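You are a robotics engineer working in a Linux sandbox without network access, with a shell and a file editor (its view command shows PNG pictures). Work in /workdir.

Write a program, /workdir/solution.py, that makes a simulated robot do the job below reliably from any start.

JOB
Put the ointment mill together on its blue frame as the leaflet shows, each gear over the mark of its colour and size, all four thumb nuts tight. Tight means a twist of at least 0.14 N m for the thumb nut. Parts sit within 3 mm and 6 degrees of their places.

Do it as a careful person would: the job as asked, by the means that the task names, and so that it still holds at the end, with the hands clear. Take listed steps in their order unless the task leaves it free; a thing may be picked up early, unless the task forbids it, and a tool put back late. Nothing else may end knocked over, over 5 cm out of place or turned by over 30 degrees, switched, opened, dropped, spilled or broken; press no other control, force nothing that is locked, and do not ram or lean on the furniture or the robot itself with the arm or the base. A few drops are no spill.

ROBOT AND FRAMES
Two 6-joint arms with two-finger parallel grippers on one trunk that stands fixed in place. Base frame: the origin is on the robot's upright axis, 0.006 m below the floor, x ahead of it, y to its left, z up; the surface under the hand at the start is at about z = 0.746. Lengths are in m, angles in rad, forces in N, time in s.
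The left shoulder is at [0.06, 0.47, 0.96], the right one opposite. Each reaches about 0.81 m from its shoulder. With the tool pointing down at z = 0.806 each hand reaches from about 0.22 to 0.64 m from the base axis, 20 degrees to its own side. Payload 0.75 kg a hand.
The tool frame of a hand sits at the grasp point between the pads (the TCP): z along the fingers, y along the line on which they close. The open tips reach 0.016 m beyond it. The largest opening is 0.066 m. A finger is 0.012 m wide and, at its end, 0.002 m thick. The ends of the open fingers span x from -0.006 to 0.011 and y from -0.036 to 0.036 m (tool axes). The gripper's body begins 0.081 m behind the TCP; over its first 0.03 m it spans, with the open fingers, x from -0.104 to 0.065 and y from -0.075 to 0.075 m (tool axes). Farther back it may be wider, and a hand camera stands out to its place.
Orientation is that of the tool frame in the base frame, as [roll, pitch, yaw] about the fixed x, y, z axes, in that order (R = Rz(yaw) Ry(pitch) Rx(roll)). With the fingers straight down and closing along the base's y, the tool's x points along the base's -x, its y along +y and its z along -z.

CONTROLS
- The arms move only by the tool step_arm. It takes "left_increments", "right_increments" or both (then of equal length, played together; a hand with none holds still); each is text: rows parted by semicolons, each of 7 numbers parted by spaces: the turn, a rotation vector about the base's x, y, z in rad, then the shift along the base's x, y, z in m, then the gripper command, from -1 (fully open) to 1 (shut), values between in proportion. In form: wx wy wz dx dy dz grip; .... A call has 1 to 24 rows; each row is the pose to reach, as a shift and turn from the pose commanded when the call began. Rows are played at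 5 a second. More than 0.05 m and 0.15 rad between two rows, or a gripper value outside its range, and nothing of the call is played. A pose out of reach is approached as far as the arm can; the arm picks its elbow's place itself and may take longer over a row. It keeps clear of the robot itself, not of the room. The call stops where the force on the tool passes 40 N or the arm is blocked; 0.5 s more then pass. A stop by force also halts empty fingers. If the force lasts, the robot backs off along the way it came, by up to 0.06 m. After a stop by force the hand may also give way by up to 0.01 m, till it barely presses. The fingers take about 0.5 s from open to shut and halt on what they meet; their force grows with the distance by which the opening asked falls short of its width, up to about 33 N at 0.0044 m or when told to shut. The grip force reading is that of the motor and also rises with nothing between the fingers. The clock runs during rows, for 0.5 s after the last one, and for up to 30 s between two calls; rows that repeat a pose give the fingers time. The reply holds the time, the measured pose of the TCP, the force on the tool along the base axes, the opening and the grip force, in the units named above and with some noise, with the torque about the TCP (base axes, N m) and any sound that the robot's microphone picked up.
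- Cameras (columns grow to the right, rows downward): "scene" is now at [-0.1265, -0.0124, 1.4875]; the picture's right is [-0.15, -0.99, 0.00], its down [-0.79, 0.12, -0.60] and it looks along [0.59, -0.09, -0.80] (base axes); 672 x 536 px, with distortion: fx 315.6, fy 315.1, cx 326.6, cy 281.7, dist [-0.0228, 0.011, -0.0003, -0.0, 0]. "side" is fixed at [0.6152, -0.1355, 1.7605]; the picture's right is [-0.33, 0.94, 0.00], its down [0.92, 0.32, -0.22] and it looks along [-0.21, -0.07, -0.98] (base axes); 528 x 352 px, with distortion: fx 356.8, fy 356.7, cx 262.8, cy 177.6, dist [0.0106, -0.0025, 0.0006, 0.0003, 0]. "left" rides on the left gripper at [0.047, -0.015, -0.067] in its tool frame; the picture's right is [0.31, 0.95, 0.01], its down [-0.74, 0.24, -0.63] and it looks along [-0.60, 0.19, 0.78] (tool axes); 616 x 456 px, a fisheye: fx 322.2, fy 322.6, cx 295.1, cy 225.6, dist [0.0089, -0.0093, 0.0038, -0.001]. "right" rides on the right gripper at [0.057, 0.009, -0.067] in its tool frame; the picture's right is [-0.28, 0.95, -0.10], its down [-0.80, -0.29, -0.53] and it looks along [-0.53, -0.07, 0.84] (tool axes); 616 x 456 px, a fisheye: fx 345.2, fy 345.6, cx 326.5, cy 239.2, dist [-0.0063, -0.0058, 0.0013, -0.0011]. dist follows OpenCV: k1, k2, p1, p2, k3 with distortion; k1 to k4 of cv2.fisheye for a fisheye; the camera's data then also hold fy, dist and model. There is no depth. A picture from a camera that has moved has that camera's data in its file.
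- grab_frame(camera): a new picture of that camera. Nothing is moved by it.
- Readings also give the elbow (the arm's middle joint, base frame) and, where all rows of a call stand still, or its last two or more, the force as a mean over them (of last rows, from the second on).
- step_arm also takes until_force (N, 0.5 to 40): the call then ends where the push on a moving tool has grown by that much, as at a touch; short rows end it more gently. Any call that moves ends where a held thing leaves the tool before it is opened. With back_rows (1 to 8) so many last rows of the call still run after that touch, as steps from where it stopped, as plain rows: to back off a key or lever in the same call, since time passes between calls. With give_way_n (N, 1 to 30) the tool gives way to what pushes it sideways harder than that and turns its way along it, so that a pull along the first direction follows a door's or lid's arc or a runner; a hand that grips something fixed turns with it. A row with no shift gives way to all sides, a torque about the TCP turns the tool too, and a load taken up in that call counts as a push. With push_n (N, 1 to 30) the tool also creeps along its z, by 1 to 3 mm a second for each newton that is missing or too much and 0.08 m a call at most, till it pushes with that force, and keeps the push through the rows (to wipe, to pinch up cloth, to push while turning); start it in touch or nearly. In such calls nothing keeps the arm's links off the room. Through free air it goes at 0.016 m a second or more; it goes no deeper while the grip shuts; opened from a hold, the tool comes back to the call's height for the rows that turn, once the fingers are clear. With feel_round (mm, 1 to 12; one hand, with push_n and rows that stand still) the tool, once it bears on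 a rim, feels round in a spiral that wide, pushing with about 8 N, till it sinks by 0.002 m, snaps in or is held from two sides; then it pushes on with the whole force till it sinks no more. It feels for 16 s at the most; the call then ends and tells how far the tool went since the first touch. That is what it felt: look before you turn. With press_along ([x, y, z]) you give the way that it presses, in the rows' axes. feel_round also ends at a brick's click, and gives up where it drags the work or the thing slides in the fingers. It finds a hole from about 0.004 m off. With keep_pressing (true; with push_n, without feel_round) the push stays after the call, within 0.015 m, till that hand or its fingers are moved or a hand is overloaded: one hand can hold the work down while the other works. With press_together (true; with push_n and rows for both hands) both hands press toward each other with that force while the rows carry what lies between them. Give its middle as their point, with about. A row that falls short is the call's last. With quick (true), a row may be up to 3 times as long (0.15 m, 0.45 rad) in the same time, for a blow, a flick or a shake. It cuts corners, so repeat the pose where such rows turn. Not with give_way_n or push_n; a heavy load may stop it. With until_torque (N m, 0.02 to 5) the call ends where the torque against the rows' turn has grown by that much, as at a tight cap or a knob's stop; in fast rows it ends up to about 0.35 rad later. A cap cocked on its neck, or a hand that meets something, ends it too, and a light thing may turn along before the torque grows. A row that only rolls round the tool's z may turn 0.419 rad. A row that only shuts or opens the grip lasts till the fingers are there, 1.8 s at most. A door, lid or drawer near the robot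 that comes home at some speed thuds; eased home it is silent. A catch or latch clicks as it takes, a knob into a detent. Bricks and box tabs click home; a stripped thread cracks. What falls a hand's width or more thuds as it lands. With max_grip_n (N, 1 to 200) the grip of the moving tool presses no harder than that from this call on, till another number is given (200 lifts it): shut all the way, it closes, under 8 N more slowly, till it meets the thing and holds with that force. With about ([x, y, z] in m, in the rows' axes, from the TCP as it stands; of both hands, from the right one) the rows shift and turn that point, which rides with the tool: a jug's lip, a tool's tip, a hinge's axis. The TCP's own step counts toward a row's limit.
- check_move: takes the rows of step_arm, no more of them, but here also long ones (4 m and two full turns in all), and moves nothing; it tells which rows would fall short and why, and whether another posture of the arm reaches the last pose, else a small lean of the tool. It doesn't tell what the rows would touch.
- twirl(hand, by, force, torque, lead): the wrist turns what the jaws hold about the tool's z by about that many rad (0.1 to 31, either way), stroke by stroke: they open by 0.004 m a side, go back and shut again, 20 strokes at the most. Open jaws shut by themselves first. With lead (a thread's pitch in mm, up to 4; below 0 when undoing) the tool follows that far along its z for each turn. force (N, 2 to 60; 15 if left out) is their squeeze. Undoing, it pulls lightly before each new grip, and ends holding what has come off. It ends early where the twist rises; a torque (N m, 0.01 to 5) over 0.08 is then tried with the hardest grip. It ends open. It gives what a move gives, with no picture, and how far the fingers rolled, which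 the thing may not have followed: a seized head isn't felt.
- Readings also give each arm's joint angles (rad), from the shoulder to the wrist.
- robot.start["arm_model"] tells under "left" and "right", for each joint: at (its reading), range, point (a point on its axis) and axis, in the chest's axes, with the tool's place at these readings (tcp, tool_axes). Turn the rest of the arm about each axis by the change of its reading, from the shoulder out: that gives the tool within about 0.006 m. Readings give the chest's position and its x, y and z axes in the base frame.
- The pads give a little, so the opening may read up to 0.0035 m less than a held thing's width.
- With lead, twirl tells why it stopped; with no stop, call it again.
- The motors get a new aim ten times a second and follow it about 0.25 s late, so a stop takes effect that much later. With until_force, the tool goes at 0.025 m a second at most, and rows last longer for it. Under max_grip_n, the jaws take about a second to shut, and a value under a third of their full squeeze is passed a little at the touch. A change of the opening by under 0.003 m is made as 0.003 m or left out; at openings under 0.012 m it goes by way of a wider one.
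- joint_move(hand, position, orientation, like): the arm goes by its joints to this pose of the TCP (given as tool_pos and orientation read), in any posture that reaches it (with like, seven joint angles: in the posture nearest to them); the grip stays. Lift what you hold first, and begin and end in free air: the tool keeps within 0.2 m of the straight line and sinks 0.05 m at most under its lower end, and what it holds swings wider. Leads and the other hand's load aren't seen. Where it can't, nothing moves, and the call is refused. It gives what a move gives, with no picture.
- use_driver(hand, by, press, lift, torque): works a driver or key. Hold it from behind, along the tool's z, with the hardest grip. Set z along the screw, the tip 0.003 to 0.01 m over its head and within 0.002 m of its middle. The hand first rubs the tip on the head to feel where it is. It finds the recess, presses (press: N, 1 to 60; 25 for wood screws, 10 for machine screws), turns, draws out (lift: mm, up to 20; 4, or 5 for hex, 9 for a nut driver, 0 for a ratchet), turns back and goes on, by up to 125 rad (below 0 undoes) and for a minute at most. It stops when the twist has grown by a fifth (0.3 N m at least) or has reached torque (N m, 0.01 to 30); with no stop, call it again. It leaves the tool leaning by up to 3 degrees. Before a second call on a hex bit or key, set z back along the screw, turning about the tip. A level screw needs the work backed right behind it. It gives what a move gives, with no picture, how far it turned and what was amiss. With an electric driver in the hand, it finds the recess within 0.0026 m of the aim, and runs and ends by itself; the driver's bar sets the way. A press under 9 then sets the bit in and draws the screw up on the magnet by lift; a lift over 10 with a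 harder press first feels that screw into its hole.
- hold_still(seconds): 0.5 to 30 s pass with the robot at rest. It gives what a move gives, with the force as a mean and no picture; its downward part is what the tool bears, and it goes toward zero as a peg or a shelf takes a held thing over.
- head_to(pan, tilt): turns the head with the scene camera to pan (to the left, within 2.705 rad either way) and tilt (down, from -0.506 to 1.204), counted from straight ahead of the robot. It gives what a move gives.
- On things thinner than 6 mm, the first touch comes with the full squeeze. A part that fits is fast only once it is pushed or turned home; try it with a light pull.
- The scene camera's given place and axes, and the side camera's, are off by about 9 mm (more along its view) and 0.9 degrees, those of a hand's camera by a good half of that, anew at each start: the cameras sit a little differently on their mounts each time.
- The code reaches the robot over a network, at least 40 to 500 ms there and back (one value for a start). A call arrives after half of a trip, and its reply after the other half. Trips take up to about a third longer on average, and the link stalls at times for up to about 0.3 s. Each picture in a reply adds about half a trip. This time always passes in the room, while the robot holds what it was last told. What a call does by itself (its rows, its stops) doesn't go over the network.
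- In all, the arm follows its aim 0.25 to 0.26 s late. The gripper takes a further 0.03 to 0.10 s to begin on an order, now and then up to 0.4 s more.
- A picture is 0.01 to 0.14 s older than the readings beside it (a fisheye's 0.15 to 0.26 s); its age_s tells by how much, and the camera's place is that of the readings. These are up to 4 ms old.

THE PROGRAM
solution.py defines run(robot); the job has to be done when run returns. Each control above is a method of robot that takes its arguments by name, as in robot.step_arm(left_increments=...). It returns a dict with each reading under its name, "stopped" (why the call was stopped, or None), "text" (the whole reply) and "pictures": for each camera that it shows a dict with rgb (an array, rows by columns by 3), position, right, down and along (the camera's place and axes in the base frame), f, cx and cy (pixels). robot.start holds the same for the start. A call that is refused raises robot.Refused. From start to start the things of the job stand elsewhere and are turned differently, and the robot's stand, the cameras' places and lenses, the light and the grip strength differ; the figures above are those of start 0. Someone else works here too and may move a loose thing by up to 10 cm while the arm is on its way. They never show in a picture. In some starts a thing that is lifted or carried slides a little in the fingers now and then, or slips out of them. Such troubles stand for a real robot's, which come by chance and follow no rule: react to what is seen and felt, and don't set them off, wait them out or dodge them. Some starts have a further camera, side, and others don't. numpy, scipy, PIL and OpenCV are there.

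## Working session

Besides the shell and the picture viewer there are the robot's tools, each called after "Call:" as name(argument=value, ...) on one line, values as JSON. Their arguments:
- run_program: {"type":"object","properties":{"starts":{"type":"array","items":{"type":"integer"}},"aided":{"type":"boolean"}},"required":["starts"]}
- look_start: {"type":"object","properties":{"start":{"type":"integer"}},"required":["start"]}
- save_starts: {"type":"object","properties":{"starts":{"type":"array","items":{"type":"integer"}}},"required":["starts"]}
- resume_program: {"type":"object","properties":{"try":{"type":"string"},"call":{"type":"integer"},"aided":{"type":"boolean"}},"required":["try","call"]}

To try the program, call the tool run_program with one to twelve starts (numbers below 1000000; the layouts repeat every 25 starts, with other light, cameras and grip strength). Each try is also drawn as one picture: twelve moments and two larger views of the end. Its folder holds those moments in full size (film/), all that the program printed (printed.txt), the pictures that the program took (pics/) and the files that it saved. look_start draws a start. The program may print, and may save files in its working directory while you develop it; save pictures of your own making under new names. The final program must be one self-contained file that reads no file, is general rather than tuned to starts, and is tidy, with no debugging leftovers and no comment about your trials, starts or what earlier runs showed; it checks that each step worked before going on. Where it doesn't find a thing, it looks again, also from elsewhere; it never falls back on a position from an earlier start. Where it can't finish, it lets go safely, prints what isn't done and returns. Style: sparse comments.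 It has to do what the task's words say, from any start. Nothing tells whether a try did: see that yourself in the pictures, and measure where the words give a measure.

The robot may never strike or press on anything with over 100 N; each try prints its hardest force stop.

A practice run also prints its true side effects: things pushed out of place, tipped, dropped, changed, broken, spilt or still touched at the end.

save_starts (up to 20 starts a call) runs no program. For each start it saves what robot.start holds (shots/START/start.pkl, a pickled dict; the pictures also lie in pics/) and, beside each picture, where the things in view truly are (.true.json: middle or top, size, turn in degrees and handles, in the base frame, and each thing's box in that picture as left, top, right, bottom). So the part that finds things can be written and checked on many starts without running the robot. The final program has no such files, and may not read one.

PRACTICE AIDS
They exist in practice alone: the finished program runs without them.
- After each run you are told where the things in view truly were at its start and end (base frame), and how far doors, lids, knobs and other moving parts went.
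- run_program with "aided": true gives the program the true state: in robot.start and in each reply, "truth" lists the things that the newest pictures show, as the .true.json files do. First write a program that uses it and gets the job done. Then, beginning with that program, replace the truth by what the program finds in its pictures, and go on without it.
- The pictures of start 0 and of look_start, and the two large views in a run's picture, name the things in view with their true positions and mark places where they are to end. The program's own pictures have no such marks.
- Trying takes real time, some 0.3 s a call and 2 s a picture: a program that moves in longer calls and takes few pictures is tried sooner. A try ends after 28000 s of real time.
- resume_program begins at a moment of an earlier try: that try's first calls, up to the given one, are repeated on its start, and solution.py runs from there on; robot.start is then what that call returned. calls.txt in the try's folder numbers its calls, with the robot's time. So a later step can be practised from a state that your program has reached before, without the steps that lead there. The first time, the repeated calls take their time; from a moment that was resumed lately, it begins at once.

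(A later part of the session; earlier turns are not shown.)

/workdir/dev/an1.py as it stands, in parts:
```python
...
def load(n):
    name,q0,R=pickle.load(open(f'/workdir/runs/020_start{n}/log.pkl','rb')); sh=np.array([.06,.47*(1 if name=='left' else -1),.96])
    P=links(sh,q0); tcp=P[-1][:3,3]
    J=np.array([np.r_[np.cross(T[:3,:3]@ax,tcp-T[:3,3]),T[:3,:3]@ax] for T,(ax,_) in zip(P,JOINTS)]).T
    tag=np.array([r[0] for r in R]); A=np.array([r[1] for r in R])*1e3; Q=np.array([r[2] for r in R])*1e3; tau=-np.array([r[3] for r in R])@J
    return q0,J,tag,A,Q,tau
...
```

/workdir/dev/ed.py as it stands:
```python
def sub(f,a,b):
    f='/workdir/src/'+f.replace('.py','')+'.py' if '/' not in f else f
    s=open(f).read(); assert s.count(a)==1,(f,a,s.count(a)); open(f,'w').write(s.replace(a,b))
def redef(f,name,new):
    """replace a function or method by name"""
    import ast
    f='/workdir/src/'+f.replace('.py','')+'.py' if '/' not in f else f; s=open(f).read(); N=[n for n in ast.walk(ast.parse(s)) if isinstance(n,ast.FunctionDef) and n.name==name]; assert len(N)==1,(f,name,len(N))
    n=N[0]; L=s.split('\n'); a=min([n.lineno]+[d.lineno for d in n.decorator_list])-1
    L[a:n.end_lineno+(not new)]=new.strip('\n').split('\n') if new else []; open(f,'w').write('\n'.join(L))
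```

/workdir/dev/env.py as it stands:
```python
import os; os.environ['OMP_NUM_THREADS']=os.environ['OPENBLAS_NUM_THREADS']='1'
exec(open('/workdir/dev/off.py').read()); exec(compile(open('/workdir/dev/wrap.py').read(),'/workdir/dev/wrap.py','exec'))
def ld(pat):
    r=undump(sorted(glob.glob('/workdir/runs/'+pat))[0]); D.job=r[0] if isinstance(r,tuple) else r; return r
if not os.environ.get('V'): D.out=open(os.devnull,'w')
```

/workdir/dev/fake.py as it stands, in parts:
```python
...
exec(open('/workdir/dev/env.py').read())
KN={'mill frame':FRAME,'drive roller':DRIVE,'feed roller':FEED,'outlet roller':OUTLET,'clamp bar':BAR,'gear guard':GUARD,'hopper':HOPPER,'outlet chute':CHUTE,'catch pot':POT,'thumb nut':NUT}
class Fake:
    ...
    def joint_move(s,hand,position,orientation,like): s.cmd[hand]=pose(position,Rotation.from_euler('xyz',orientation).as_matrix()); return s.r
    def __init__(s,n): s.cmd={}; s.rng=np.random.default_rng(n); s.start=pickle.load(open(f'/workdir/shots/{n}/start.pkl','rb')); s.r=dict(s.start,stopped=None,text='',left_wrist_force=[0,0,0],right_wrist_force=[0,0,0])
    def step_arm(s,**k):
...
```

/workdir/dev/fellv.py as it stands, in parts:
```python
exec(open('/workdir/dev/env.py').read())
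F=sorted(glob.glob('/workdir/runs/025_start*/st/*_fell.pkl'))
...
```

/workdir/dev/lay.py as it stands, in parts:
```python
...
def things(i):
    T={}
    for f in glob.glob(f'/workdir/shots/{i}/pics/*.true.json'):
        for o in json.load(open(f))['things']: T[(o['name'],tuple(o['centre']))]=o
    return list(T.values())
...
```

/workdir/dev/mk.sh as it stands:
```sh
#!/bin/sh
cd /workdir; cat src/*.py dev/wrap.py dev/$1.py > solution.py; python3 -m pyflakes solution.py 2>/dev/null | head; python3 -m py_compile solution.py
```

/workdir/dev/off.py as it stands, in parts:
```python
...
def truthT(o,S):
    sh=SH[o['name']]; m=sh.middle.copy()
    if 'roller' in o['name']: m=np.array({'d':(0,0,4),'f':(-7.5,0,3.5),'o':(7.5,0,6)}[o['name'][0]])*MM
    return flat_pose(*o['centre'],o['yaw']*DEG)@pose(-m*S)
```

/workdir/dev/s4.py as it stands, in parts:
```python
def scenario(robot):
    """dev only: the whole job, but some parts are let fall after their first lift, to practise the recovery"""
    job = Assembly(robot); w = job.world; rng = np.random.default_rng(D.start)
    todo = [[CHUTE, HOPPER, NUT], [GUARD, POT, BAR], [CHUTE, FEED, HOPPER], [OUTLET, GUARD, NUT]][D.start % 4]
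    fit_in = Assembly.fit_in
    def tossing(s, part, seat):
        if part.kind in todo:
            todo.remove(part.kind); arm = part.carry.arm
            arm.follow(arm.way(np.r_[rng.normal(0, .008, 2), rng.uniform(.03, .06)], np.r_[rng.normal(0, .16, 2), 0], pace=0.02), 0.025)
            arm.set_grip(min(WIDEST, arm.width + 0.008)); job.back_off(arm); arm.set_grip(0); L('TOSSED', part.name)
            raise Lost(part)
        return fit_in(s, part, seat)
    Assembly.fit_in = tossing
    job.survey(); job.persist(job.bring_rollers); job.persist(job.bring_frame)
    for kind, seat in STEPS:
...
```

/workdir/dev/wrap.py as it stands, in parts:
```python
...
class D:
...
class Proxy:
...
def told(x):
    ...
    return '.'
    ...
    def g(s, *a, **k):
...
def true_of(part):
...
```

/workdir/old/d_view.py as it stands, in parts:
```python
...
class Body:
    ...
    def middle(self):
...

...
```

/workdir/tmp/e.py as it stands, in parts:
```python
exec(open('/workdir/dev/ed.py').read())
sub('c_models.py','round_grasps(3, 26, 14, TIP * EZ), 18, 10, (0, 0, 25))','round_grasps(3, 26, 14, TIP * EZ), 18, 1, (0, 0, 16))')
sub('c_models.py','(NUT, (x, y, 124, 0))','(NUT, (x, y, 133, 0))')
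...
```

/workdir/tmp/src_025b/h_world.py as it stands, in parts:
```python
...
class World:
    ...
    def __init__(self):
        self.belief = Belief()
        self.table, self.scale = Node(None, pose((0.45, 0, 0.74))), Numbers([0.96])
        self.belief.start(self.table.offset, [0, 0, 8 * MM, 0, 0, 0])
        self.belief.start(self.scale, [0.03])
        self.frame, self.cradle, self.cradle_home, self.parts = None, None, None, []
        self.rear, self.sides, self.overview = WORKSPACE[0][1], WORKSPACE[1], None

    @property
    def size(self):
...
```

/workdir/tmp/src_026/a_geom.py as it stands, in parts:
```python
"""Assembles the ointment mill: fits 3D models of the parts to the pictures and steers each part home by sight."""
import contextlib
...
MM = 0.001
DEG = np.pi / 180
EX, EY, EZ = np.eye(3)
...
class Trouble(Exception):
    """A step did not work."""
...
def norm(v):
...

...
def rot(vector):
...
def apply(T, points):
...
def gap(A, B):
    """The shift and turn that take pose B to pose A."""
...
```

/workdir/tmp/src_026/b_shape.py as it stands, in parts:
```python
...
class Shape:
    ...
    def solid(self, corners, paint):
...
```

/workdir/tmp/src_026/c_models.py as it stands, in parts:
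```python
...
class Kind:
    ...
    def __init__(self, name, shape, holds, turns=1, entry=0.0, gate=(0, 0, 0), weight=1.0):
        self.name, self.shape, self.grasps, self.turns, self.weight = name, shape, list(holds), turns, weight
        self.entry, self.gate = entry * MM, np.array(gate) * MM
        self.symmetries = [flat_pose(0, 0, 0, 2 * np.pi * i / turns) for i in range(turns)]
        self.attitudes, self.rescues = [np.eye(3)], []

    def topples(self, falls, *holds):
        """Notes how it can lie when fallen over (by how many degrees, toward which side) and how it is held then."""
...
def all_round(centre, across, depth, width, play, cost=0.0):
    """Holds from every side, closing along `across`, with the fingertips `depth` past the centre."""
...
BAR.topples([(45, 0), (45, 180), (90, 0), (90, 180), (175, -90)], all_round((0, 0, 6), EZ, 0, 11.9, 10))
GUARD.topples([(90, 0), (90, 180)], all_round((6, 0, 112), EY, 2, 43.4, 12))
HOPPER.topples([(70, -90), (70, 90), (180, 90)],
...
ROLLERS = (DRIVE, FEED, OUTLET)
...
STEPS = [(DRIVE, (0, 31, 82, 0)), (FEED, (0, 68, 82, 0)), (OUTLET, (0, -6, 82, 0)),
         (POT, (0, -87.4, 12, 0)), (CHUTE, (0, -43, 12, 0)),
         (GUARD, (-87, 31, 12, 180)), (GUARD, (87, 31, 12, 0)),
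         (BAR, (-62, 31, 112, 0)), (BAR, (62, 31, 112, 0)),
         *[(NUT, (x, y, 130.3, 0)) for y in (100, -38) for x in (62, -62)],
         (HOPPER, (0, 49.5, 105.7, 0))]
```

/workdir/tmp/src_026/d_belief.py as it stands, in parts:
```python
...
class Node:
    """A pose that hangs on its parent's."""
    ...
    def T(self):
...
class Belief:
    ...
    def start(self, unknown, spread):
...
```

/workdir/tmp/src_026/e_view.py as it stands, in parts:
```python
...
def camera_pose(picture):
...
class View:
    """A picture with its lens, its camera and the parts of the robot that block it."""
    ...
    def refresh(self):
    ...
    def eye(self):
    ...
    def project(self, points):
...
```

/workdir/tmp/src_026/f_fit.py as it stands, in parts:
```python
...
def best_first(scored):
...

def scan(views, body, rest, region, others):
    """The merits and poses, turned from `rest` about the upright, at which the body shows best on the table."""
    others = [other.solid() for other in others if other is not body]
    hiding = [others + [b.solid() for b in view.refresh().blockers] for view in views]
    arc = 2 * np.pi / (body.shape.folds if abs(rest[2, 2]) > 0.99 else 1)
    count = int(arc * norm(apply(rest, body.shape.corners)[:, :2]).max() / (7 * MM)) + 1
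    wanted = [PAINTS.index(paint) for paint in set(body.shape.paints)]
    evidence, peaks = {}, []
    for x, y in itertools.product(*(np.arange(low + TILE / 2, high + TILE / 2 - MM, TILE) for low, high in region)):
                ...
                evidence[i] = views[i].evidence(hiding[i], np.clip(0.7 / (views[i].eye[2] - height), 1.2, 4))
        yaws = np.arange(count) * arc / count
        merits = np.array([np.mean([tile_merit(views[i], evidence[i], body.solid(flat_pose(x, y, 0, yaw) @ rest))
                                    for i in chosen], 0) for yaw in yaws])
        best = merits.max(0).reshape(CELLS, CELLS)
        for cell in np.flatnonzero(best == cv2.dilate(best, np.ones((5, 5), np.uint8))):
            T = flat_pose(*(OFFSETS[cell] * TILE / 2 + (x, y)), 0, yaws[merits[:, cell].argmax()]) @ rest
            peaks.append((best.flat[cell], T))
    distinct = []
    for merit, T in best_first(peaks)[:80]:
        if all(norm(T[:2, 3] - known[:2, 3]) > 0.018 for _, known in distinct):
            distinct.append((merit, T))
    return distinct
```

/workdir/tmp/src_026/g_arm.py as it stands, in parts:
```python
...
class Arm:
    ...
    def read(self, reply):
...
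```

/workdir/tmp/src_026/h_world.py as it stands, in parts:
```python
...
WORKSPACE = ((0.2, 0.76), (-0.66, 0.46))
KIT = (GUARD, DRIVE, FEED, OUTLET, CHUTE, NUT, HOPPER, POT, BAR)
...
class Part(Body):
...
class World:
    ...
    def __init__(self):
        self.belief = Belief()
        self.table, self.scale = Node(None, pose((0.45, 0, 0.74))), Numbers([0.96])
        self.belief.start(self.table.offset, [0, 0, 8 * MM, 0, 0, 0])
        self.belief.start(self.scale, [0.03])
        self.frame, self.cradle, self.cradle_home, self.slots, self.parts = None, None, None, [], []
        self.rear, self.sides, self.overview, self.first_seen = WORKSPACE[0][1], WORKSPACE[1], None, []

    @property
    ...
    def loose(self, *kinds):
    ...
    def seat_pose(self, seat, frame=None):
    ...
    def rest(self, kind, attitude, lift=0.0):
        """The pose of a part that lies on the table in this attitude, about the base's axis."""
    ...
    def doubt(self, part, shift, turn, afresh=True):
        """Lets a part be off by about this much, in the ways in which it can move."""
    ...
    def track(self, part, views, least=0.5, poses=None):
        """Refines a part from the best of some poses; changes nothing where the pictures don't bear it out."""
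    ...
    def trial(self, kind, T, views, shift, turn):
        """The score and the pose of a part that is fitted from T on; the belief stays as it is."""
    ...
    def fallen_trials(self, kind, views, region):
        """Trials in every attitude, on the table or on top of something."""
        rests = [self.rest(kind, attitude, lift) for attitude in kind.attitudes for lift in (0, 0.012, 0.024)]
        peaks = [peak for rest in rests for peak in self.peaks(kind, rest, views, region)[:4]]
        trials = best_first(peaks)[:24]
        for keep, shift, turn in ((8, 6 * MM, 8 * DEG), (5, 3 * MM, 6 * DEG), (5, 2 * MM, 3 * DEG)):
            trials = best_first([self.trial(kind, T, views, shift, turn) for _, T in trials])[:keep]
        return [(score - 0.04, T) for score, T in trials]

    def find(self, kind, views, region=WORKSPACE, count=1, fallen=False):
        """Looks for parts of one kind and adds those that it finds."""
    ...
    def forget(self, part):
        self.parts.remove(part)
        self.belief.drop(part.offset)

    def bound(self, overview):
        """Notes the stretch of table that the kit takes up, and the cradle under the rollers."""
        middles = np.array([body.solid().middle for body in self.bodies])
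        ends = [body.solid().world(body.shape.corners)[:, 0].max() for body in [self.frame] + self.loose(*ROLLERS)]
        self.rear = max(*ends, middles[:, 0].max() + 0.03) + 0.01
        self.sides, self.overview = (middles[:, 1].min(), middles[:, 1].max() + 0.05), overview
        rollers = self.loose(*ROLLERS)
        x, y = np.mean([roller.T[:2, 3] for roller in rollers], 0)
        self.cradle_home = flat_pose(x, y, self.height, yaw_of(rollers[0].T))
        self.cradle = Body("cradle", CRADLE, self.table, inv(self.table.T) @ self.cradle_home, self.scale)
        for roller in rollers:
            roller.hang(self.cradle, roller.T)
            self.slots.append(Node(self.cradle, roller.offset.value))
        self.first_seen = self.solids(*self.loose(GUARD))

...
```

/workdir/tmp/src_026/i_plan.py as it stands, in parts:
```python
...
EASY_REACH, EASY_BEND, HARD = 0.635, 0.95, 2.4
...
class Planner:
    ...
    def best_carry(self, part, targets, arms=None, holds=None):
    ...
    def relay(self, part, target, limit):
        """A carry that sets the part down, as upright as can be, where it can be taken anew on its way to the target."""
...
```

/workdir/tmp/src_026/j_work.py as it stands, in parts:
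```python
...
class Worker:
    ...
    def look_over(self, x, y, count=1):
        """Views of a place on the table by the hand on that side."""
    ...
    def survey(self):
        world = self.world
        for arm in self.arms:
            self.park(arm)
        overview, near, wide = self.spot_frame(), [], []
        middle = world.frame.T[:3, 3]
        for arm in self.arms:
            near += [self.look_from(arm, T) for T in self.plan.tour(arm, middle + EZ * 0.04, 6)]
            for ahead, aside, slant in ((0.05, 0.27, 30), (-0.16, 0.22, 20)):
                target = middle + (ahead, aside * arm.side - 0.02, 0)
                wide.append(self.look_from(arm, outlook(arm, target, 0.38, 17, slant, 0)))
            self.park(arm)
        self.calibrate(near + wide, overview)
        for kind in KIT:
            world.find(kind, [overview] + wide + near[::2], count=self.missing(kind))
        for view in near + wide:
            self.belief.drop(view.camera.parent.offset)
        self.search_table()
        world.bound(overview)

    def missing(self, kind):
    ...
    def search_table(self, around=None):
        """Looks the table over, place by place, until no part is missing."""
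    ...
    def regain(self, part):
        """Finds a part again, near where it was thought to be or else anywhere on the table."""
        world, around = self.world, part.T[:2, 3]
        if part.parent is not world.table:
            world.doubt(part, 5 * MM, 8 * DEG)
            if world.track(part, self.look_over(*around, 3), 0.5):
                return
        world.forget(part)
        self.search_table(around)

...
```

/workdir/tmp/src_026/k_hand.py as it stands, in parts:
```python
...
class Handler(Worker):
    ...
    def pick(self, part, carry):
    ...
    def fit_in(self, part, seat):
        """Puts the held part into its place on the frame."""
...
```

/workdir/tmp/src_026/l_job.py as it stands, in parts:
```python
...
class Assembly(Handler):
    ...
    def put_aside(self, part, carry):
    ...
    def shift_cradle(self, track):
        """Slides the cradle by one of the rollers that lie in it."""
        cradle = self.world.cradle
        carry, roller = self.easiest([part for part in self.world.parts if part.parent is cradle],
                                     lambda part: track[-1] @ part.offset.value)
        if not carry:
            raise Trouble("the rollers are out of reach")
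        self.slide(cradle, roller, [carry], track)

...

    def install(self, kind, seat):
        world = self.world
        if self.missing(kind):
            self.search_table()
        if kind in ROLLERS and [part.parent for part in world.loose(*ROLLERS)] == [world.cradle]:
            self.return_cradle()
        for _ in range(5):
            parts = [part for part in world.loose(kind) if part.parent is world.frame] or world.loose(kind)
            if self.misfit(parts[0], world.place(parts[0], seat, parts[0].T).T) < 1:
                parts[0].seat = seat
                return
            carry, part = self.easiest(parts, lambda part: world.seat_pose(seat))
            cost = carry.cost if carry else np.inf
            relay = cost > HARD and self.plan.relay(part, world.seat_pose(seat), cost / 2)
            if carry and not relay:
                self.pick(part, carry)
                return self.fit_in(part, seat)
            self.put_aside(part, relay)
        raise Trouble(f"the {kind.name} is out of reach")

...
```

View /workdir/tmp/m.png

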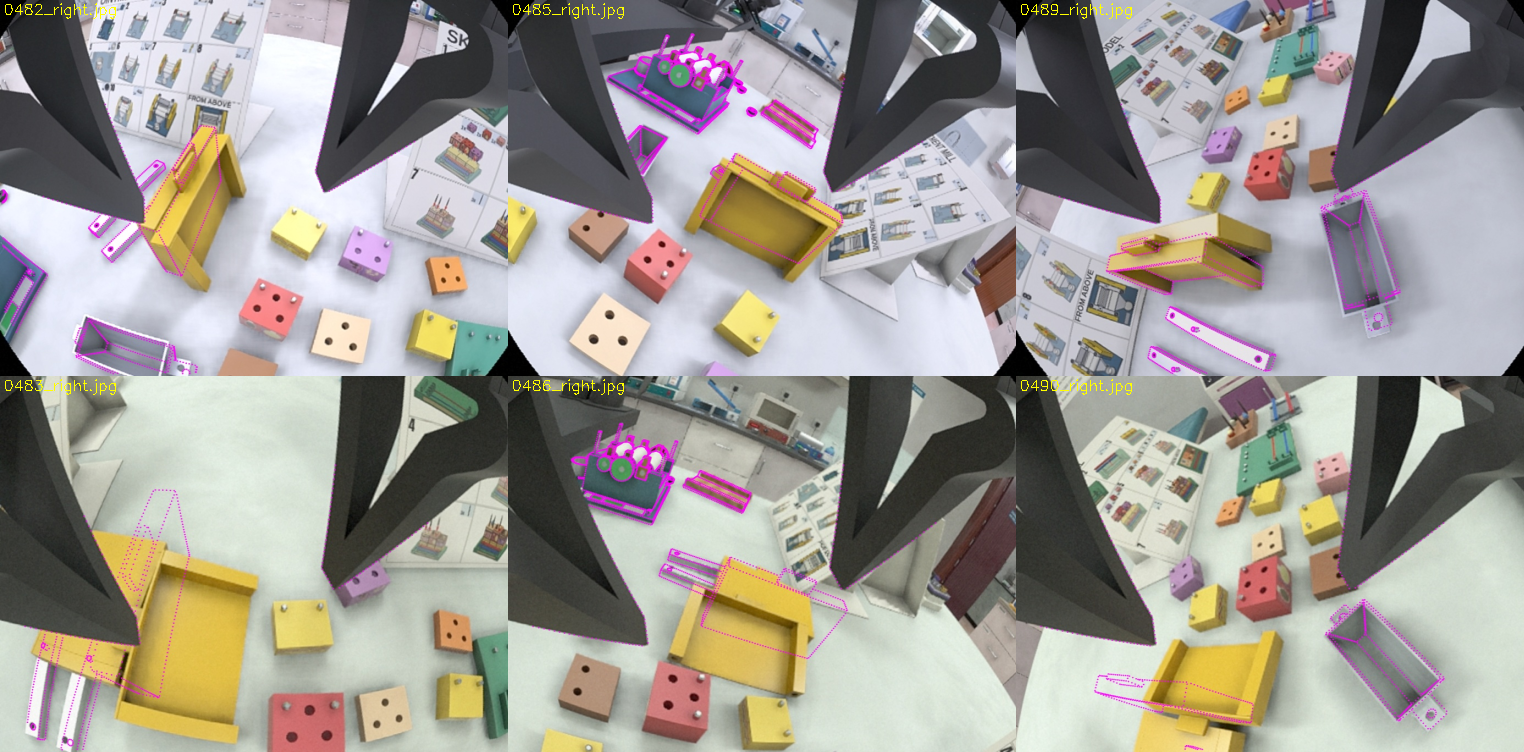

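```bash
cd /workdir; cat > /tmp/e2.py <<'E'
exec(open('/workdir/dev/ed.py').read())
sub('c_models','''        self.attitudes, self.rescues = [np.eye(3)], []
''','''        self.attitudes, self.leanings, self.rescues = [np.eye(3)], [], []
''')
redef('c_models','topples','''    def topples(self, falls, *holds, leans=()):
        """Notes how it can lie or lean when fallen (by how many degrees, toward which side) and how it is held then."""
        for attitudes, angles in ((self.attitudes, falls), (self.leanings, leans)):
            attitudes += [rot(rot(EZ * side * DEG) @ EY * tilt * DEG) for tilt, side in sorted(angles)]
        self.rescues = list(itertools.chain(*holds))
''')
sub('c_models','''all_round((6, 0, 112), EY, 2, 43.4, 12))''','''all_round((6, 0, 112), EY, 2, 43.4, 12),
              leans=itertools.product((12, 28, 50, 74), (0, 180)))''')
sub('h_world','''for lift in (0, 0.012, 0.024)]
''','''for lift in (0, 0.012, 0.024)]
        rests += [self.rest(kind, attitude) for attitude in kind.leanings]
''')
sub('h_world','''        self.parts.remove(part)
''','''        self.parts.remove(part)
        self.last_seen[part.kind] = part.T[:2, 3]
''')
sub('h_world','''        self.rear, self.sides, self.overview, self.first_seen = WORKSPACE[0][1], WORKSPACE[1], None, []
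''','''        self.rear, self.sides, self.overview = WORKSPACE[0][1], WORKSPACE[1], None
        self.first_seen, self.last_seen = [], {}
''')
sub('h_world','''    def bound(self''','''    def review(self, views, around):
        """Follows the loose parts near a place, which may have been knocked, and forgets those that are gone."""
        for part in self.loose(*KIT):
            if norm(part.T[:2, 3] - around) < 0.13:
                self.doubt(part, 4 * MM, 3 * DEG)
                if not self.track(part, views, 0.36):
                    self.forget(part)

    def bound(self''')
redef('j_work','search_table','''    def search_table(self, wanted):
        """Looks the table over for the parts of one kind, from where one was last seen, and notes others that it finds."""
        world, around = self.world, self.world.last_seen.get(wanted)
        places = [np.array(place) for place in itertools.product((0.34, 0.58), (0.24, 0.02, -0.2, -0.42))]
        if around is None:
            rounds = [(place, 3, fallen) for fallen in (False, True) for place in places]
        else:
            places.sort(key=lambda place: norm(place - around))
            rounds = [(around, 3, True), (around, 6, True)] + [(place, 3, True) for place in places]
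        for turn, (place, count, fallen) in enumerate(rounds):
            # A part that is still missing may lie under another, and show once that is gone.
            if not self.missing(wanted) or (around is not None and turn > 1 and world.loose(wanted)):
                return
            views = self.look_over(*place, count)
            if place is around:
                world.review(views, around)
            for kind in filter(self.missing, KIT):
                world.find(kind, views, np.c_[place - 0.14, place + 0.14], self.missing(kind), fallen)
        if self.missing(wanted):
            raise Trouble(f"a {wanted.name} is not to be found")
''')
sub('j_work','''        self.search_table()
        world.bound''','''        for kind in KIT:
            self.search_table(kind)
        world.bound''')
sub('j_work','self.search_table(around)','self.search_table(part.kind)')
sub('l_job','''        if self.missing(kind):
            self.search_table()
''','''        self.search_table(kind)
''')
sub('l_job','''            relay = cost > HARD and self.plan.relay(part, world.seat_pose(seat), cost / 2)
            if carry and not relay:
                self.pick(part, carry)
                return self.fit_in(part, seat)
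            self.put_aside(part, relay)
''','''            if cost > HARD and self.hand_on([part] if carry else parts, seat, cost / 2):
                continue
            if not carry:
                break
            self.pick(part, carry)
            return self.fit_in(part, seat)
''')
sub('l_job','''    def install(self''','''    def hand_on(self, parts, seat, limit):
        """Sets one of the parts, the uppermost first, down where it is easier to take to its seat."""
        for part in sorted(parts, key=lambda part: -part.solid().middle[2]):
            carry = self.plan.relay(part, self.world.seat_pose(seat), limit)
            if carry:
                self.put_aside(part, carry)
                return True
        return False

    def install(self''')
E
python3 /tmp/e2.py; cat > dev/refind.py <<'E'
# offline: redo the first search after a loss.  refind.py RUN/st/NNNN kind
exec(open('/workdir/dev/env.py').read())
for pat in sys.argv[1:]:
    job,a,k=ld(pat+'_find.pkl'); w=job.world; w.__dict__.setdefault('last_seen',{}); kind,views,reg=a[:3]; t=time.time()
    D.truth=sum((pickle.load(open(v.meta['file'][:-4]+'.truth','rb')) for v in views),[])
    before=w.parts[:]; w.review(views,np.mean(reg,1)); print(pat,'forgot',[p.name for p in before if p not in w.parts])
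    ft=w.fallen_trials
    def f(*a):
        r=ft(*a); print(*['   %.2f %s'%(s,true_of(Part(a[0],w,T))) for s,T in r],sep='\n'); return r
    w.fallen_trials=f
    for kd in filter(job.missing,KIT):
        for p in w.find(kd,views,reg,job.missing(kd),True): print(' found',p.name,true_of(p))
    for p in w.loose(kind):
        S=w.seat_pose([s for k,s in STEPS if k is kind][0]); print(' ',told(p.T),told(job.plan.best_carry(p,[S])),told(job.plan.relay(p,S,np.inf)))
    print('cpu',round(time.time()-t))
E
(python3 dev/refind.py 026_start11/st/0489 > tmp/fa.txt 2>&1 & python3 dev/refind.py 026_start17/st/0490 > tmp/fb.txt 2>&1; wait); cat tmp/fa.txt tmp/fb.txt | cut -c1-150
```

```text
026_start11/st/0489 forgot []
   0.80 vs truth [-3.1  1.2  1. ] yaw 91/91 tilt 12/12
   0.80 vs truth [-3.1  1.2  1. ] yaw 91/91 tilt 12/12
   0.80 vs truth [-3.1  1.2  1. ] yaw 91/91 tilt 12/12
   0.80 vs truth [-3.1  1.2  1. ] yaw 91/91 tilt 12/12
   0.80 vs truth [-3.1  1.2  1. ] yaw 91/91 tilt 12/12
 found guard vs truth [-3.1  1.2  1. ] yaw 91/91 tilt 12/12
  [ 582.3 -369.7  731.6]@-89 <right c2.6 lean0 drop0> None
  [ 571.  -412.2  733.9]@91 None None
cpu 40
026_start17/st/0490 forgot ['guard']
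   0.80 vs truth [-2.1  0.3  0.2] yaw 79/80 tilt 75/74
   0.80 vs truth [-2.1  0.3  0.2] yaw 79/80 tilt 75/74
   0.80 vs truth [-2.1  0.3  0.2] yaw 79/80 tilt 75/74
   0.80 vs truth [-2.1  0.3  0.2] yaw 79/80 tilt 75/74
   0.80 vs truth [-2.1  0.3  0.2] yaw 79/80 tilt 75/74
 found guard vs truth [-2.1  0.3  0.2] yaw 79/80 tilt 75/74
  [ 563.4 -447.2  750.3]@79 None <right c1.4 lean60 drop0>
cpu 41
```

```bash
cd /workdir; cat > /tmp/e2.py <<'E'
exec(open('/workdir/dev/ed.py').read())
sub('f_fit','''def scan(views''','''def distinct(scored, apart, lever=0.0):
    """The best of the scored poses that lie so far apart; a turn counts as the way of a point at `lever`."""
    kept = []
    for score, T in best_first(scored)[:80]:
        if all(norm(gap(T, known) * np.repeat([1, lever], 3)) > apart for _, known in kept):
            kept.append((score, T))
    return kept


def scan(views''')
sub('f_fit','''    distinct = []
    for merit, T in best_first(peaks)[:80]:
        if all(norm(T[:2, 3] - known[:2, 3]) > 0.018 for _, known in distinct):
            distinct.append((merit, T))
    return distinct
''','''    return distinct(peaks, 0.018)
''')
sub('h_world','''trials = best_first([self.trial(kind, T, views, shift, turn) for _, T in trials])[:keep]''','''trials = distinct([self.trial(kind, T, views, shift, turn) for _, T in trials], 2 * MM, 0.03)[:keep]''')
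sub('l_job','''        cradle = self.world.cradle
        self.work_place = self.plan''','''        cradle = self.world.cradle
        for kind in ROLLERS:
            self.search_table(kind)
        self.work_place = self.plan''')
E
python3 /tmp/e2.py; python3 dev/refind.py 026_start17/st/0490 026_start17/st/0508 2>&1 | cut -c1-150; sed -i 's/todo = .*/todo = [[GUARD, BAR, DRIVE], [GUARD, POT, BAR], [CHUTE, FEED, HOPPER], [OUTLET, GUARD, NUT]][D.start % 4]/; s/L(.GAVE UP., e); print(.gave up., e); job.withdraw()/L("GAVE UP", e); print("gave up", e); break/' dev/s4.py; dev/mk.sh s4; python3 dev/strokes.py 026 | tail -34 | cut -c1-170
```

```text
026_start17/st/0490 forgot ['guard']
   0.80 vs truth [-2.1  0.3  0.2] yaw 79/80 tilt 75/74
   0.58 vs truth [ -5.3 -18.5  -6.1] yaw 80/80 tilt 105/74
   0.55 vs truth [ -6.2 -19.9  -1.9] yaw 75/-45 tilt 93/87
   0.54 vs truth [ -7.6 -24.   -0.4] yaw 75/-45 tilt 94/87
   0.35 vs truth [-32.8   6.4  -0.2] yaw 82/80 tilt 75/74
 found guard vs truth [-2.1  0.3  0.2] yaw 79/80 tilt 75/74
 found guard vs truth [ -6.2 -19.9  -1.9] yaw 75/-45 tilt 93/87
  [ 563.4 -447.2  750.3]@79 None <right c2.3 lean75 drop0>
  [ 630.1 -251.6  760.6]@75 None None
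cpu 41
026_start17/st/0508 forgot ['guard', 'clamp bar']
   0.82 vs truth [-1.8  1.3  0.3] yaw 79/80 tilt 75/74
   0.64 vs truth [-2.5 -0.7  0.1] yaw -98/-45 tilt 87/87
   0.54 vs truth [ -5.3 -19.3  -6.3] yaw 80/80 tilt 106/74
   0.53 vs truth [ -5.5 -19.9  -5.4] yaw -100/80 tilt 105/74
   0.53 vs truth [ -6.7 -20.   -0.3] yaw 74/-45 tilt 92/87
 found guard vs truth [-1.8  1.3  0.3] yaw 79/80 tilt 75/74
 found guard vs truth [ -6.7 -20.   -0.3] yaw 74/-45 tilt 92/87
   0.28 vs truth [ -97.6 -234.9    1.7] yaw 91/-99 tilt 168/0
   0.27 vs truth [ -64.6 -170.7   10.1] yaw -21/-99 tilt 87/0
   0.26 vs truth [ -70.6 -155.4   12. ] yaw 172/-99 tilt 92/0
   -0.04 vs truth [ -70.  -149.3   13.1] yaw -14/-99 tilt 96/0
   -0.04 vs truth [ -71.  -163.    14.1] yaw 136/-99 tilt 174/0
  [ 563.8 -446.2  750.4]@79 None None
  [ 629.8 -251.8  761.2]@74 None None
cpu 100
026_start1 934 r 393,-131 n 6 back 0 1 1 1 0 1 end 1 1 1 1 1 1 o 22.0..23.2 tz 0.49
026_start1 1040 r 400,-18 n 6 back 1 1 0 0 1 1 end 1 1 1 1 2 1 o 22.0..22.4 tz 0.28
026_start1 1152 r 264,-124 n 6 back 1 1 1 1 2 3 end 1 0 1 1 1 3 o 22.0..22.4 tz 0.32
026_start1 1254 r 271,-9 n 6 back 2 2 1 1 1 1 end 1 1 0 1 2 0 o 22.0..22.4 tz 0.25
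026_start11 2005 r 407,-40 n 7 back 1 1 1 1 2 1 1 end 1 1 1 1 2 0 1 o 23.5..24.6 tz 0.28
026_start11 2103 r 268,-161 n 7 back 1 1 1 1 1 1 1 end 1 1 1 1 1 1 2 o 23.5..24.6 tz 0.36
026_start17 1491 r 405,-101 n 6 back 0 0 0 0 1 1 end 0 0 0 0 0 1 o 23.6..24.7 tz 0.39
026_start17 1584 l 411,20 n 6 back 1 1 1 1 1 2 end 0 0 1 0 0 1 o 23.6..24.3 tz 0.43
026_start17 1688 r 267,-98 n 6 back 1 1 1 1 1 1 end 1 1 1 1 1 1 o 23.6..24.7 tz 0.26
026_start17 1790 r 271,26 n 6 back 1 1 0 0 0 0 end 1 0 1 1 1 1 o 23.6..24.3 tz 0.26
026_start18 763 r 401,-147 n 7 back 1 1 1 1 0 2 1 end 1 1 1 1 1 1 1 o 22.8..23.8 tz 0.36
026_start18 874 r 398,-29 n 7 back 1 0 1 1 1 1 0 end 1 0 1 1 1 0 0 o 22.8..23.8 tz 0.24
026_start18 991 r 270,-154 n 8 back 0 0 1 1 1 0 1 2 end 0 1 0 0 0 0 1 1 o 22.8..23.6 tz 0.43
026_start18 1111 r 266,-36 n 7 back 0 1 1 0 0 1 1 end 0 0 1 0 1 1 1 o 22.8..23.8 tz 0.32
026_start2 1046 r 396,-88 n 8 back 2 1 1 1 0 1 1 1 end 1 1 1 0 0 0 0 0 o 22.1..23.0 tz 0.33
026_start2 1159 l 404,31 n 8 back 1 0 1 0 0 0 0 1 end 2 0 1 1 1 1 2 2 o 22.1..23.0 tz 0.41
026_start2 1273 r 265,-82 n 8 back 0 0 0 1 0 1 0 0 end 0 0 1 0 0 0 1 0 o 22.1..23.0 tz 0.45
026_start2 1411 l 275,36 n 8 back 1 1 1 1 1 1 1 2 end 0 0 0 1 0 1 1 2 o 22.1..23.0 tz 0.24
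026_start20 848 r 405,-106 n 8 back 0 0 1 0 1 1 1 1 end 0 0 3 0 1 1 1 1 o 22.6..23.6 tz 0.34
026_start20 967 l 403,13 n 8 back 1 1 1 1 0 1 2 1 end 0 1 1 0 1 1 3 2 o 22.6..23.6 tz 0.28
026_start20 1082 r 271,-108 n 8 back 0 2 1 0 1 2 1 0 end 1 2 1 1 1 2 0 1 o 22.6..23.8 tz 0.29
026_start20 1191 l 271,12 n 8 back 0 1 1 1 1 1 1 1 end 1 0 1 1 1 1 2 1 o 22.8..23.4 tz 0.31
026_start23 843 r 417,-36 n 7 back 0 1 1 1 1 1 1 end 1 0 0 1 1 1 1 o 22.2..23.4 tz 0.36
026_start23 950 l 411,71 n 6 back 2 2 0 1 1 1 end 1 1 0 1 1 1 o 22.2..23.4 tz 0.28
026_start23 1049 r 286,-46 n 6 back 1 2 2 2 3 1 end 1 2 2 1 2 0 o 22.2..23.0 tz 0.44
026_start23 1216 l 282,60 n 7 back 0 1 1 2 2 2 1 end 0 1 1 2 1 2 1 o 22.2..23.4 tz 0.35
026_start24 871 r 397,-106 n 8 back 1 1 2 1 1 1 2 2 end 1 1 2 1 1 2 2 2 o 22.9..23.3 tz 0.50
026_start24 992 l 397,20 n 7 back 1 1 0 2 0 0 0 end 1 1 1 1 0 0 0 o 22.9..23.7 tz 0.26
026_start24 1103 r 263,-108 n 8 back 1 0 2 0 1 2 0 2 end 0 0 1 1 0 1 0 2 o 22.9..23.7 tz 0.55
026_start24 1216 l 266,20 n 8 back 0 1 1 1 1 1 0 1 end 1 1 1 1 1 1 1 1 o 22.9..23.7 tz 0.33
```

```bash
cd /workdir; cat > dev/twists.py <<'E'
import re,sys,glob,numpy as np
for d in sorted(glob.glob('/workdir/runs/%s_start*'%sys.argv[1])):
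    M={int(l.split()[0]):l for l in open(d+'/moves.txt')}; Lg=open(d+'/log.txt').read().split('\n')
    for i,l in enumerate(Lg):
        if ' screw_down' in l and 'TROUBLE' not in l:
            a=int(l.split()[0]); G=[]
            for m in Lg[i+1:]:
                if '=set_grip' not in m: break
                G.append(int(m.split()[0]))
            S=[[tuple(map(float,re.search(r'tz(\S+) q6 (\S+) o(\S+)/(\S+)',M[n]).groups())) for n in range(x+1,y)] for x,y in zip(G[::2],G[1::2])]
            free=[t[0] for s in S[:-1] for t in s]+[t[0] for t in S[-1][:-9]]
            print(d[18:],a,'F%d'%S[-1][-1][3],'free %.2f+-%.2f'%(np.mean(free),np.std(free)),' '.join('%d:%d'%(round(abs(t[1]-S[-1][-1][1])*-100),round(t[0]*100)) for t in S[-1][-9:]))
E
python3 dev/twists.py 026 | cut -c1-150
```

```text
start1 934 F28 free 0.02+-0.03 -255:5 -215:3 -175:4 -135:-2 -95:0 -56:3 -17:25 -7:26 0:49
start1 1040 F28 free 0.03+-0.02 -257:6 -217:4 -177:8 -137:1 -97:-3 -57:2 -18:18 -9:20 0:28
start1 1152 F28 free 0.00+-0.04 -287:-3 -248:7 -208:12 -167:8 -127:-2 -88:10 -48:8 -10:29 0:32
start1 1254 F28 free 0.03+-0.03 -258:1 -218:4 -178:5 -138:3 -98:-1 -58:3 -20:19 -9:20 0:25
start11 2005 F33 free 0.01+-0.03 -19:24 -10:28 0:27
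start11 2103 F33 free -0.00+-0.04 -97:-1 -57:2 -20:16 -10:36 0:33
start17 1491 F33 free 0.03+-0.03 -286:-1 -246:-2 -206:0 -166:4 -126:-3 -86:4 -47:11 -9:33 0:39
start17 1584 F33 free 0.03+-0.02 -286:7 -246:3 -206:4 -166:5 -126:1 -86:-1 -47:9 -8:24 0:43
start17 1688 F33 free 0.03+-0.03 -227:6 -187:1 -148:0 -108:0 -68:4 -28:13 -19:19 -9:23 0:26
start17 1790 F33 free 0.01+-0.01 -258:1 -218:2 -178:4 -138:-1 -98:3 -58:4 -20:24 -10:26 0:26
start18 763 F24 free 0.03+-0.03 -257:4 -217:8 -177:-1 -137:-2 -97:-4 -57:3 -18:17 -10:29 0:36
start18 874 F24 free 0.03+-0.02 -228:5 -188:3 -148:3 -108:2 -68:4 -29:13 -19:20 -9:23 0:24
start18 991 F24 free 0.06+-0.05 -18:30 -9:31 0:43
start18 1111 F24 free 0.03+-0.03 -256:4 -216:4 -176:2 -136:5 -96:4 -56:4 -18:23 -8:28 0:32
start2 1046 F33 free 0.03+-0.02 -257:2 -217:4 -177:2 -137:5 -97:-4 -57:3 -19:27 -8:18 0:33
start2 1159 F33 free 0.03+-0.02 -285:5 -246:9 -206:2 -166:8 -126:9 -86:1 -47:6 -9:27 0:41
start2 1273 F33 free 0.03+-0.03 -286:5 -247:5 -207:9 -167:7 -127:2 -88:6 -48:6 -11:45 0:42
start2 1411 F34 free 0.03+-0.04 -256:7 -216:-1 -176:10 -137:4 -97:11 -57:9 -18:16 -9:24 0:24
start20 848 F22 free 0.01+-0.04 -286:-3 -246:-3 -206:-1 -166:6 -126:0 -87:2 -48:9 -10:34 0:31
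start20 967 F23 free 0.03+-0.02 -258:8 -217:6 -177:-1 -137:5 -97:-2 -57:2 -19:18 -8:21 0:28
start20 1082 F22 free 0.02+-0.04 -255:2 -215:-3 -175:8 -136:6 -97:4 -57:4 -19:18 -10:29 0:29
start20 1191 F22 free 0.03+-0.03 -288:4 -247:-2 -208:8 -167:1 -128:5 -88:5 -48:9 -10:27 0:31
start23 843 F33 free 0.03+-0.02 -9:28 0:36
start23 950 F33 free 0.01+-0.03 -198:5 -158:1 -118:6 -78:1 -40:17 -28:5 -20:20 -10:24 0:28
start23 1049 F33 free 0.04+-0.03 -255:9 -216:8 -175:7 -135:9 -95:4 -55:3 -17:21 -7:24 0:44
start23 1216 F32 free 0.02+-0.03 -57:3 -19:23 -9:35 0:34
start24 871 F31 free 0.03+-0.05 -8:22 0:50
start24 992 F30 free 0.05+-0.02 -258:8 -217:4 -177:5 -137:4 -97:4 -57:4 -18:15 -8:22 0:26
start24 1103 F30 free 0.03+-0.05 -7:33 0:55
start24 1216 F30 free 0.06+-0.03 -47:3 -10:31 0:33
```

```bash
cd /workdir; cat > /tmp/marks.py <<'E'
exec(open('/workdir/dev/env.py').read())
tiles=[]; names=set()
for n in range(25):
    T=things(n); f=[o for o in T if o['name']=='mill frame'][0]; s=sum(f['size'])/.576*.994; P=truthT(f,s); names|={o['name'] for o in T}
    pic=pickle.load(open(f'/workdir/shots/{n}/start.pkl','rb'))['pictures']['scene']; v=View(pic,Node(None,camera_pose(pic))).refresh()
    X,Y=np.meshgrid(np.linspace(-.13,.13,150),np.linspace(.14,-.13,150))
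    px=v.project(apply(P,np.c_[X.ravel(),Y.ravel(),0*X.ravel()+.012]*s)).reshape(150,150,2).astype(np.float32)
    im=cv2.remap(np.ascontiguousarray(pic['rgb'][:,:,::-1]),px[...,0],px[...,1],cv2.INTER_CUBIC); cv2.putText(im,str(n),(2,14),0,.5,(0,255,255),1); tiles.append(im)
tiles+=[0*tiles[0]]*2
cv2.imwrite('/workdir/tmp/m.png',np.vstack([np.hstack(tiles[i:i+9]) for i in (0,9,18)])); print(names)
E
python3 /tmp/marks.py
```

```text
{'clamp bar', 'roller cradle', 'epidermis block', 'drive roller', 'feed roller', 'mill frame', 'outlet chute', 'gear guard', 'thumb nut', 'hopper', 'outlet roller', 'catch pot'}
```

View /workdir/tmp/m.png

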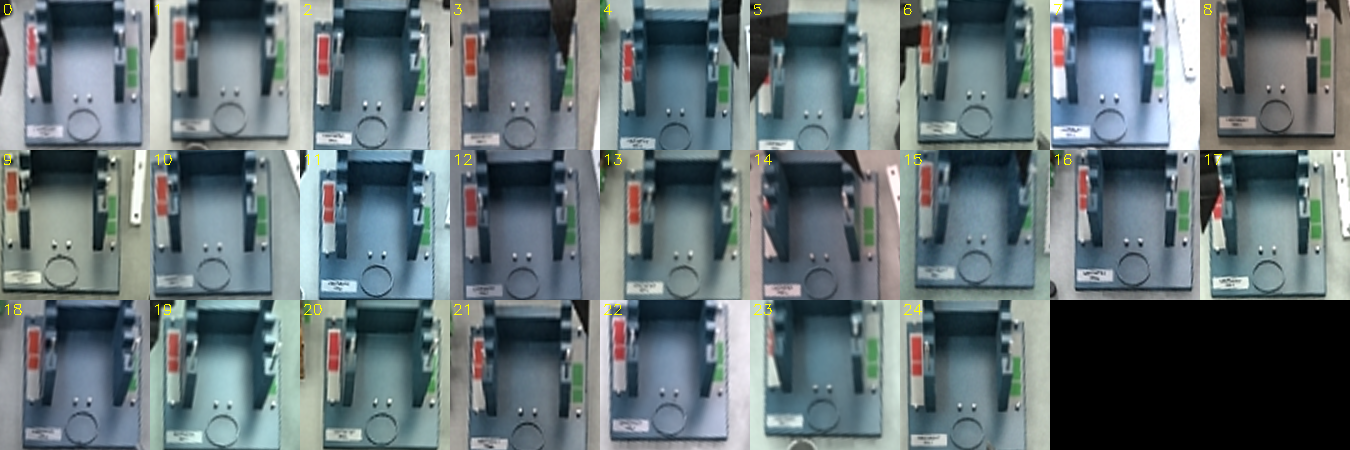

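```bash
cd /workdir; ls tmp/*leaf* runs/00[1-6]*/*leaf* 2>/dev/null | head; cat > /tmp/leaf.py <<'E'
exec(open('/workdir/dev/env.py').read())
tiles=[]
for n in (0,2,5,9):
    T=things(n); f=[o for o in T if o['name']=='mill frame'][0]
    pic=pickle.load(open(f'/workdir/shots/{n}/start.pkl','rb'))['pictures']['scene']; v=View(pic,Node(None,camera_pose(pic))).refresh()
    Y,Z=np.meshgrid(np.linspace(.3,-.6,700),np.linspace(.4,-.02,330))
    px=v.project(np.c_[.76+.4*Z.ravel(),Y.ravel(),.74+Z.ravel()]).reshape(330,700,2).astype(np.float32)
    tiles.append(cv2.remap(np.ascontiguousarray(pic['rgb'][:,:,::-1]),px[...,0],px[...,1],cv2.INTER_CUBIC))
cv2.imwrite('/workdir/tmp/m.png',np.vstack([np.hstack(tiles[i:i+2]) for i in (0,2)]))
E
python3 /tmp/leaf.py
```

```text
(no output)
```

View /workdir/tmp/m.png

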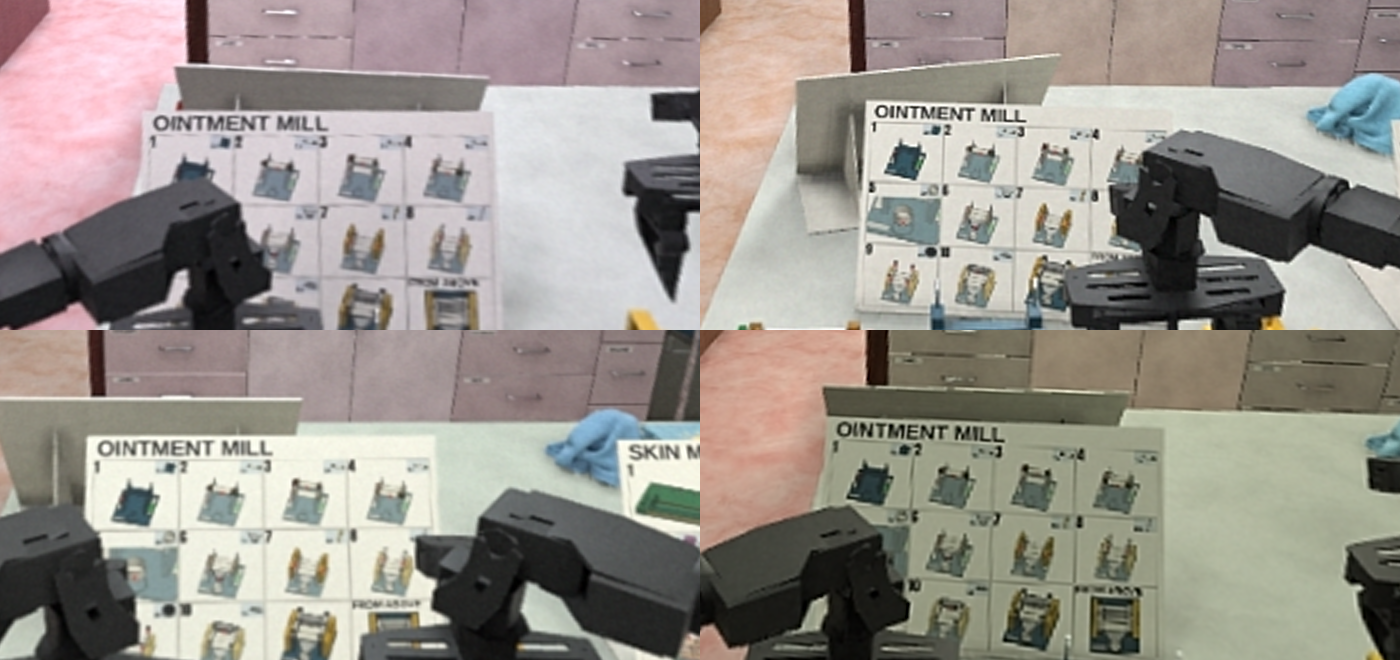

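```bash
cd /workdir; cat > /tmp/leaf.py <<'E'
import cv2,glob,re,numpy as np
F={}
for f in sorted(glob.glob('/workdir/runs/02[1-6]_start*/raw/*_scene.png'))[::-1]: F[int(re.findall(r'start(\d+)',f)[0])]=f
def load(f): return cv2.resize(cv2.imread(f)[20:290,130:500],None,fx=3,fy=3,interpolation=cv2.INTER_CUBIC)
ref=load(F[2]); cv2.imwrite('/workdir/tmp/m.png',cv2.resize(ref,None,fx=.5,fy=.5)); print(sorted(F))
E
python3 /tmp/leaf.py
```

```text
[0, 1, 2, 3, 4, 5, 6, 7, 8, 9, 10, 11, 12, 13, 14, 15, 16, 17, 18, 19, 20, 21, 22, 23, 24]
```

View /workdir/tmp/m.png

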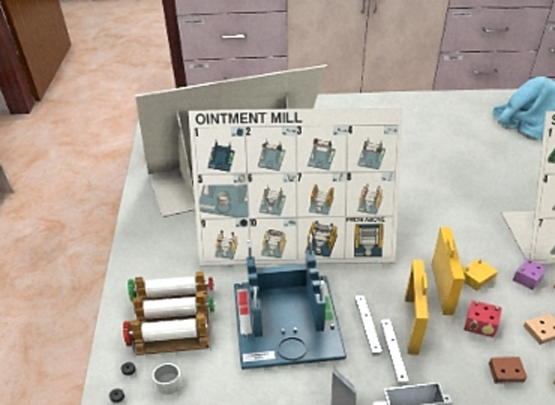

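```bash
cd /workdir; cat >> /tmp/leaf.py <<'E'
sift=cv2.SIFT_create(); g=lambda im:cv2.cvtColor(im,cv2.COLOR_BGR2GRAY)
mask=np.zeros(ref.shape[:2],np.uint8); mask[215:500,385:790]=255
k0,d0=sift.detectAndCompute(g(ref),mask)
P=cv2.getPerspectiveTransform(np.float32([(388,254),(794,250),(782,518),(402,518)]),np.float32([(0,0),(400,0),(400,300),(0,300)]))
def panels(im):
    a=np.float32(g(im)); a=cv2.GaussianBlur(a,(0,0),2)-cv2.GaussianBlur(a,(0,0),8)
    return [a[r*100+18:r*100+92,c*100+20:c*100+88] for r in range(3) for c in range(4)][:10]
R=panels(cv2.warpPerspective(ref,P,(400,300)))
for n in sorted(F):
    im=load(F[n]); k,d=sift.detectAndCompute(g(im),None)
    m=[a for a,b in cv2.BFMatcher().knnMatch(d0,d,k=2) if a.distance<.8*b.distance]
    H,inl=cv2.findHomography(np.float32([k[a.trainIdx].pt for a in m]),np.float32([k0[a.queryIdx].pt for a in m]),cv2.RANSAC,2.0)
    Q=panels(cv2.warpPerspective(im,P@H,(400,300)))
    S=np.array([[cv2.matchTemplate(q,r[4:-4,4:-4],cv2.TM_CCOEFF_NORMED).max() for r in R] for q in Q])
    print(n,inl.sum(),''.join(map(str,S.argmax(1))),'%.2f'%np.diag(S).min(),end=' | ')
E
python3 /tmp/leaf.py
```

```text
[0, 1, 2, 3, 4, 5, 6, 7, 8, 9, 10, 11, 12, 13, 14, 15, 16, 17, 18, 19, 20, 21, 22, 23, 24]
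0 171 0123456789 0.96 | 1 124 0123456789 0.95 | 2 828 0123456789 1.00 | 3 212 0123456789 0.95 | 4 174 0123456789 0.95 | 5 219 0123456789 0.97 | 6 197 0123456789 0.96 | 7 213 0123456789 0.96 | 8 209 0123456789 0.96 | 9 210 0123456789 0.96 | 10 192 0123456789 0.90 | 11 264 0123456789 0.96 | 12 218 0123456789 0.96 | 13 162 0123456789 0.96 | 14 209 0123456789 0.96 | 15 153 0123456789 0.95 | 16 238 0123456789 0.96 | 17 228 0123456789 0.95 | 18 219 0123456789 0.96 | 19 190 0123456789 0.96 | 20 248 0123456789 0.96 | 21 238 0123456789 0.96 | 22 188 0123456789 0.96 | 23 132 0123456789 0.92 | 24 252 0123456789 0.97 | 
```

```bash
cd /workdir; (timeout 500 python3 dev/fake.py "[4]" > tmp/fa.txt 2>&1 & timeout 500 python3 dev/fake.py "[9]" > tmp/fb.txt 2>&1; wait); cat tmp/fa.txt tmp/fb.txt | cut -c1-200; dev/mk.sh s1; cp -r src tmp/src_027; df -h /workdir | tail -1
```

```text
4 [6, 6] [305. -30. 737.]@-90 ['chute', 'pot'] [304.4 -30.3 737. ]@-90 [-27.1  40.1] [] sim 866 cpu 52
9 [6, 6] [ 305. -100.  740.]@-90 ['pot', 'thumb nut', 'thumb nut'] [306.5 -98.5 740. ]@-89 [-11.2  40.2] [] sim 926 cpu 50
/dev/vda        252G   11G   71G  13% /
```

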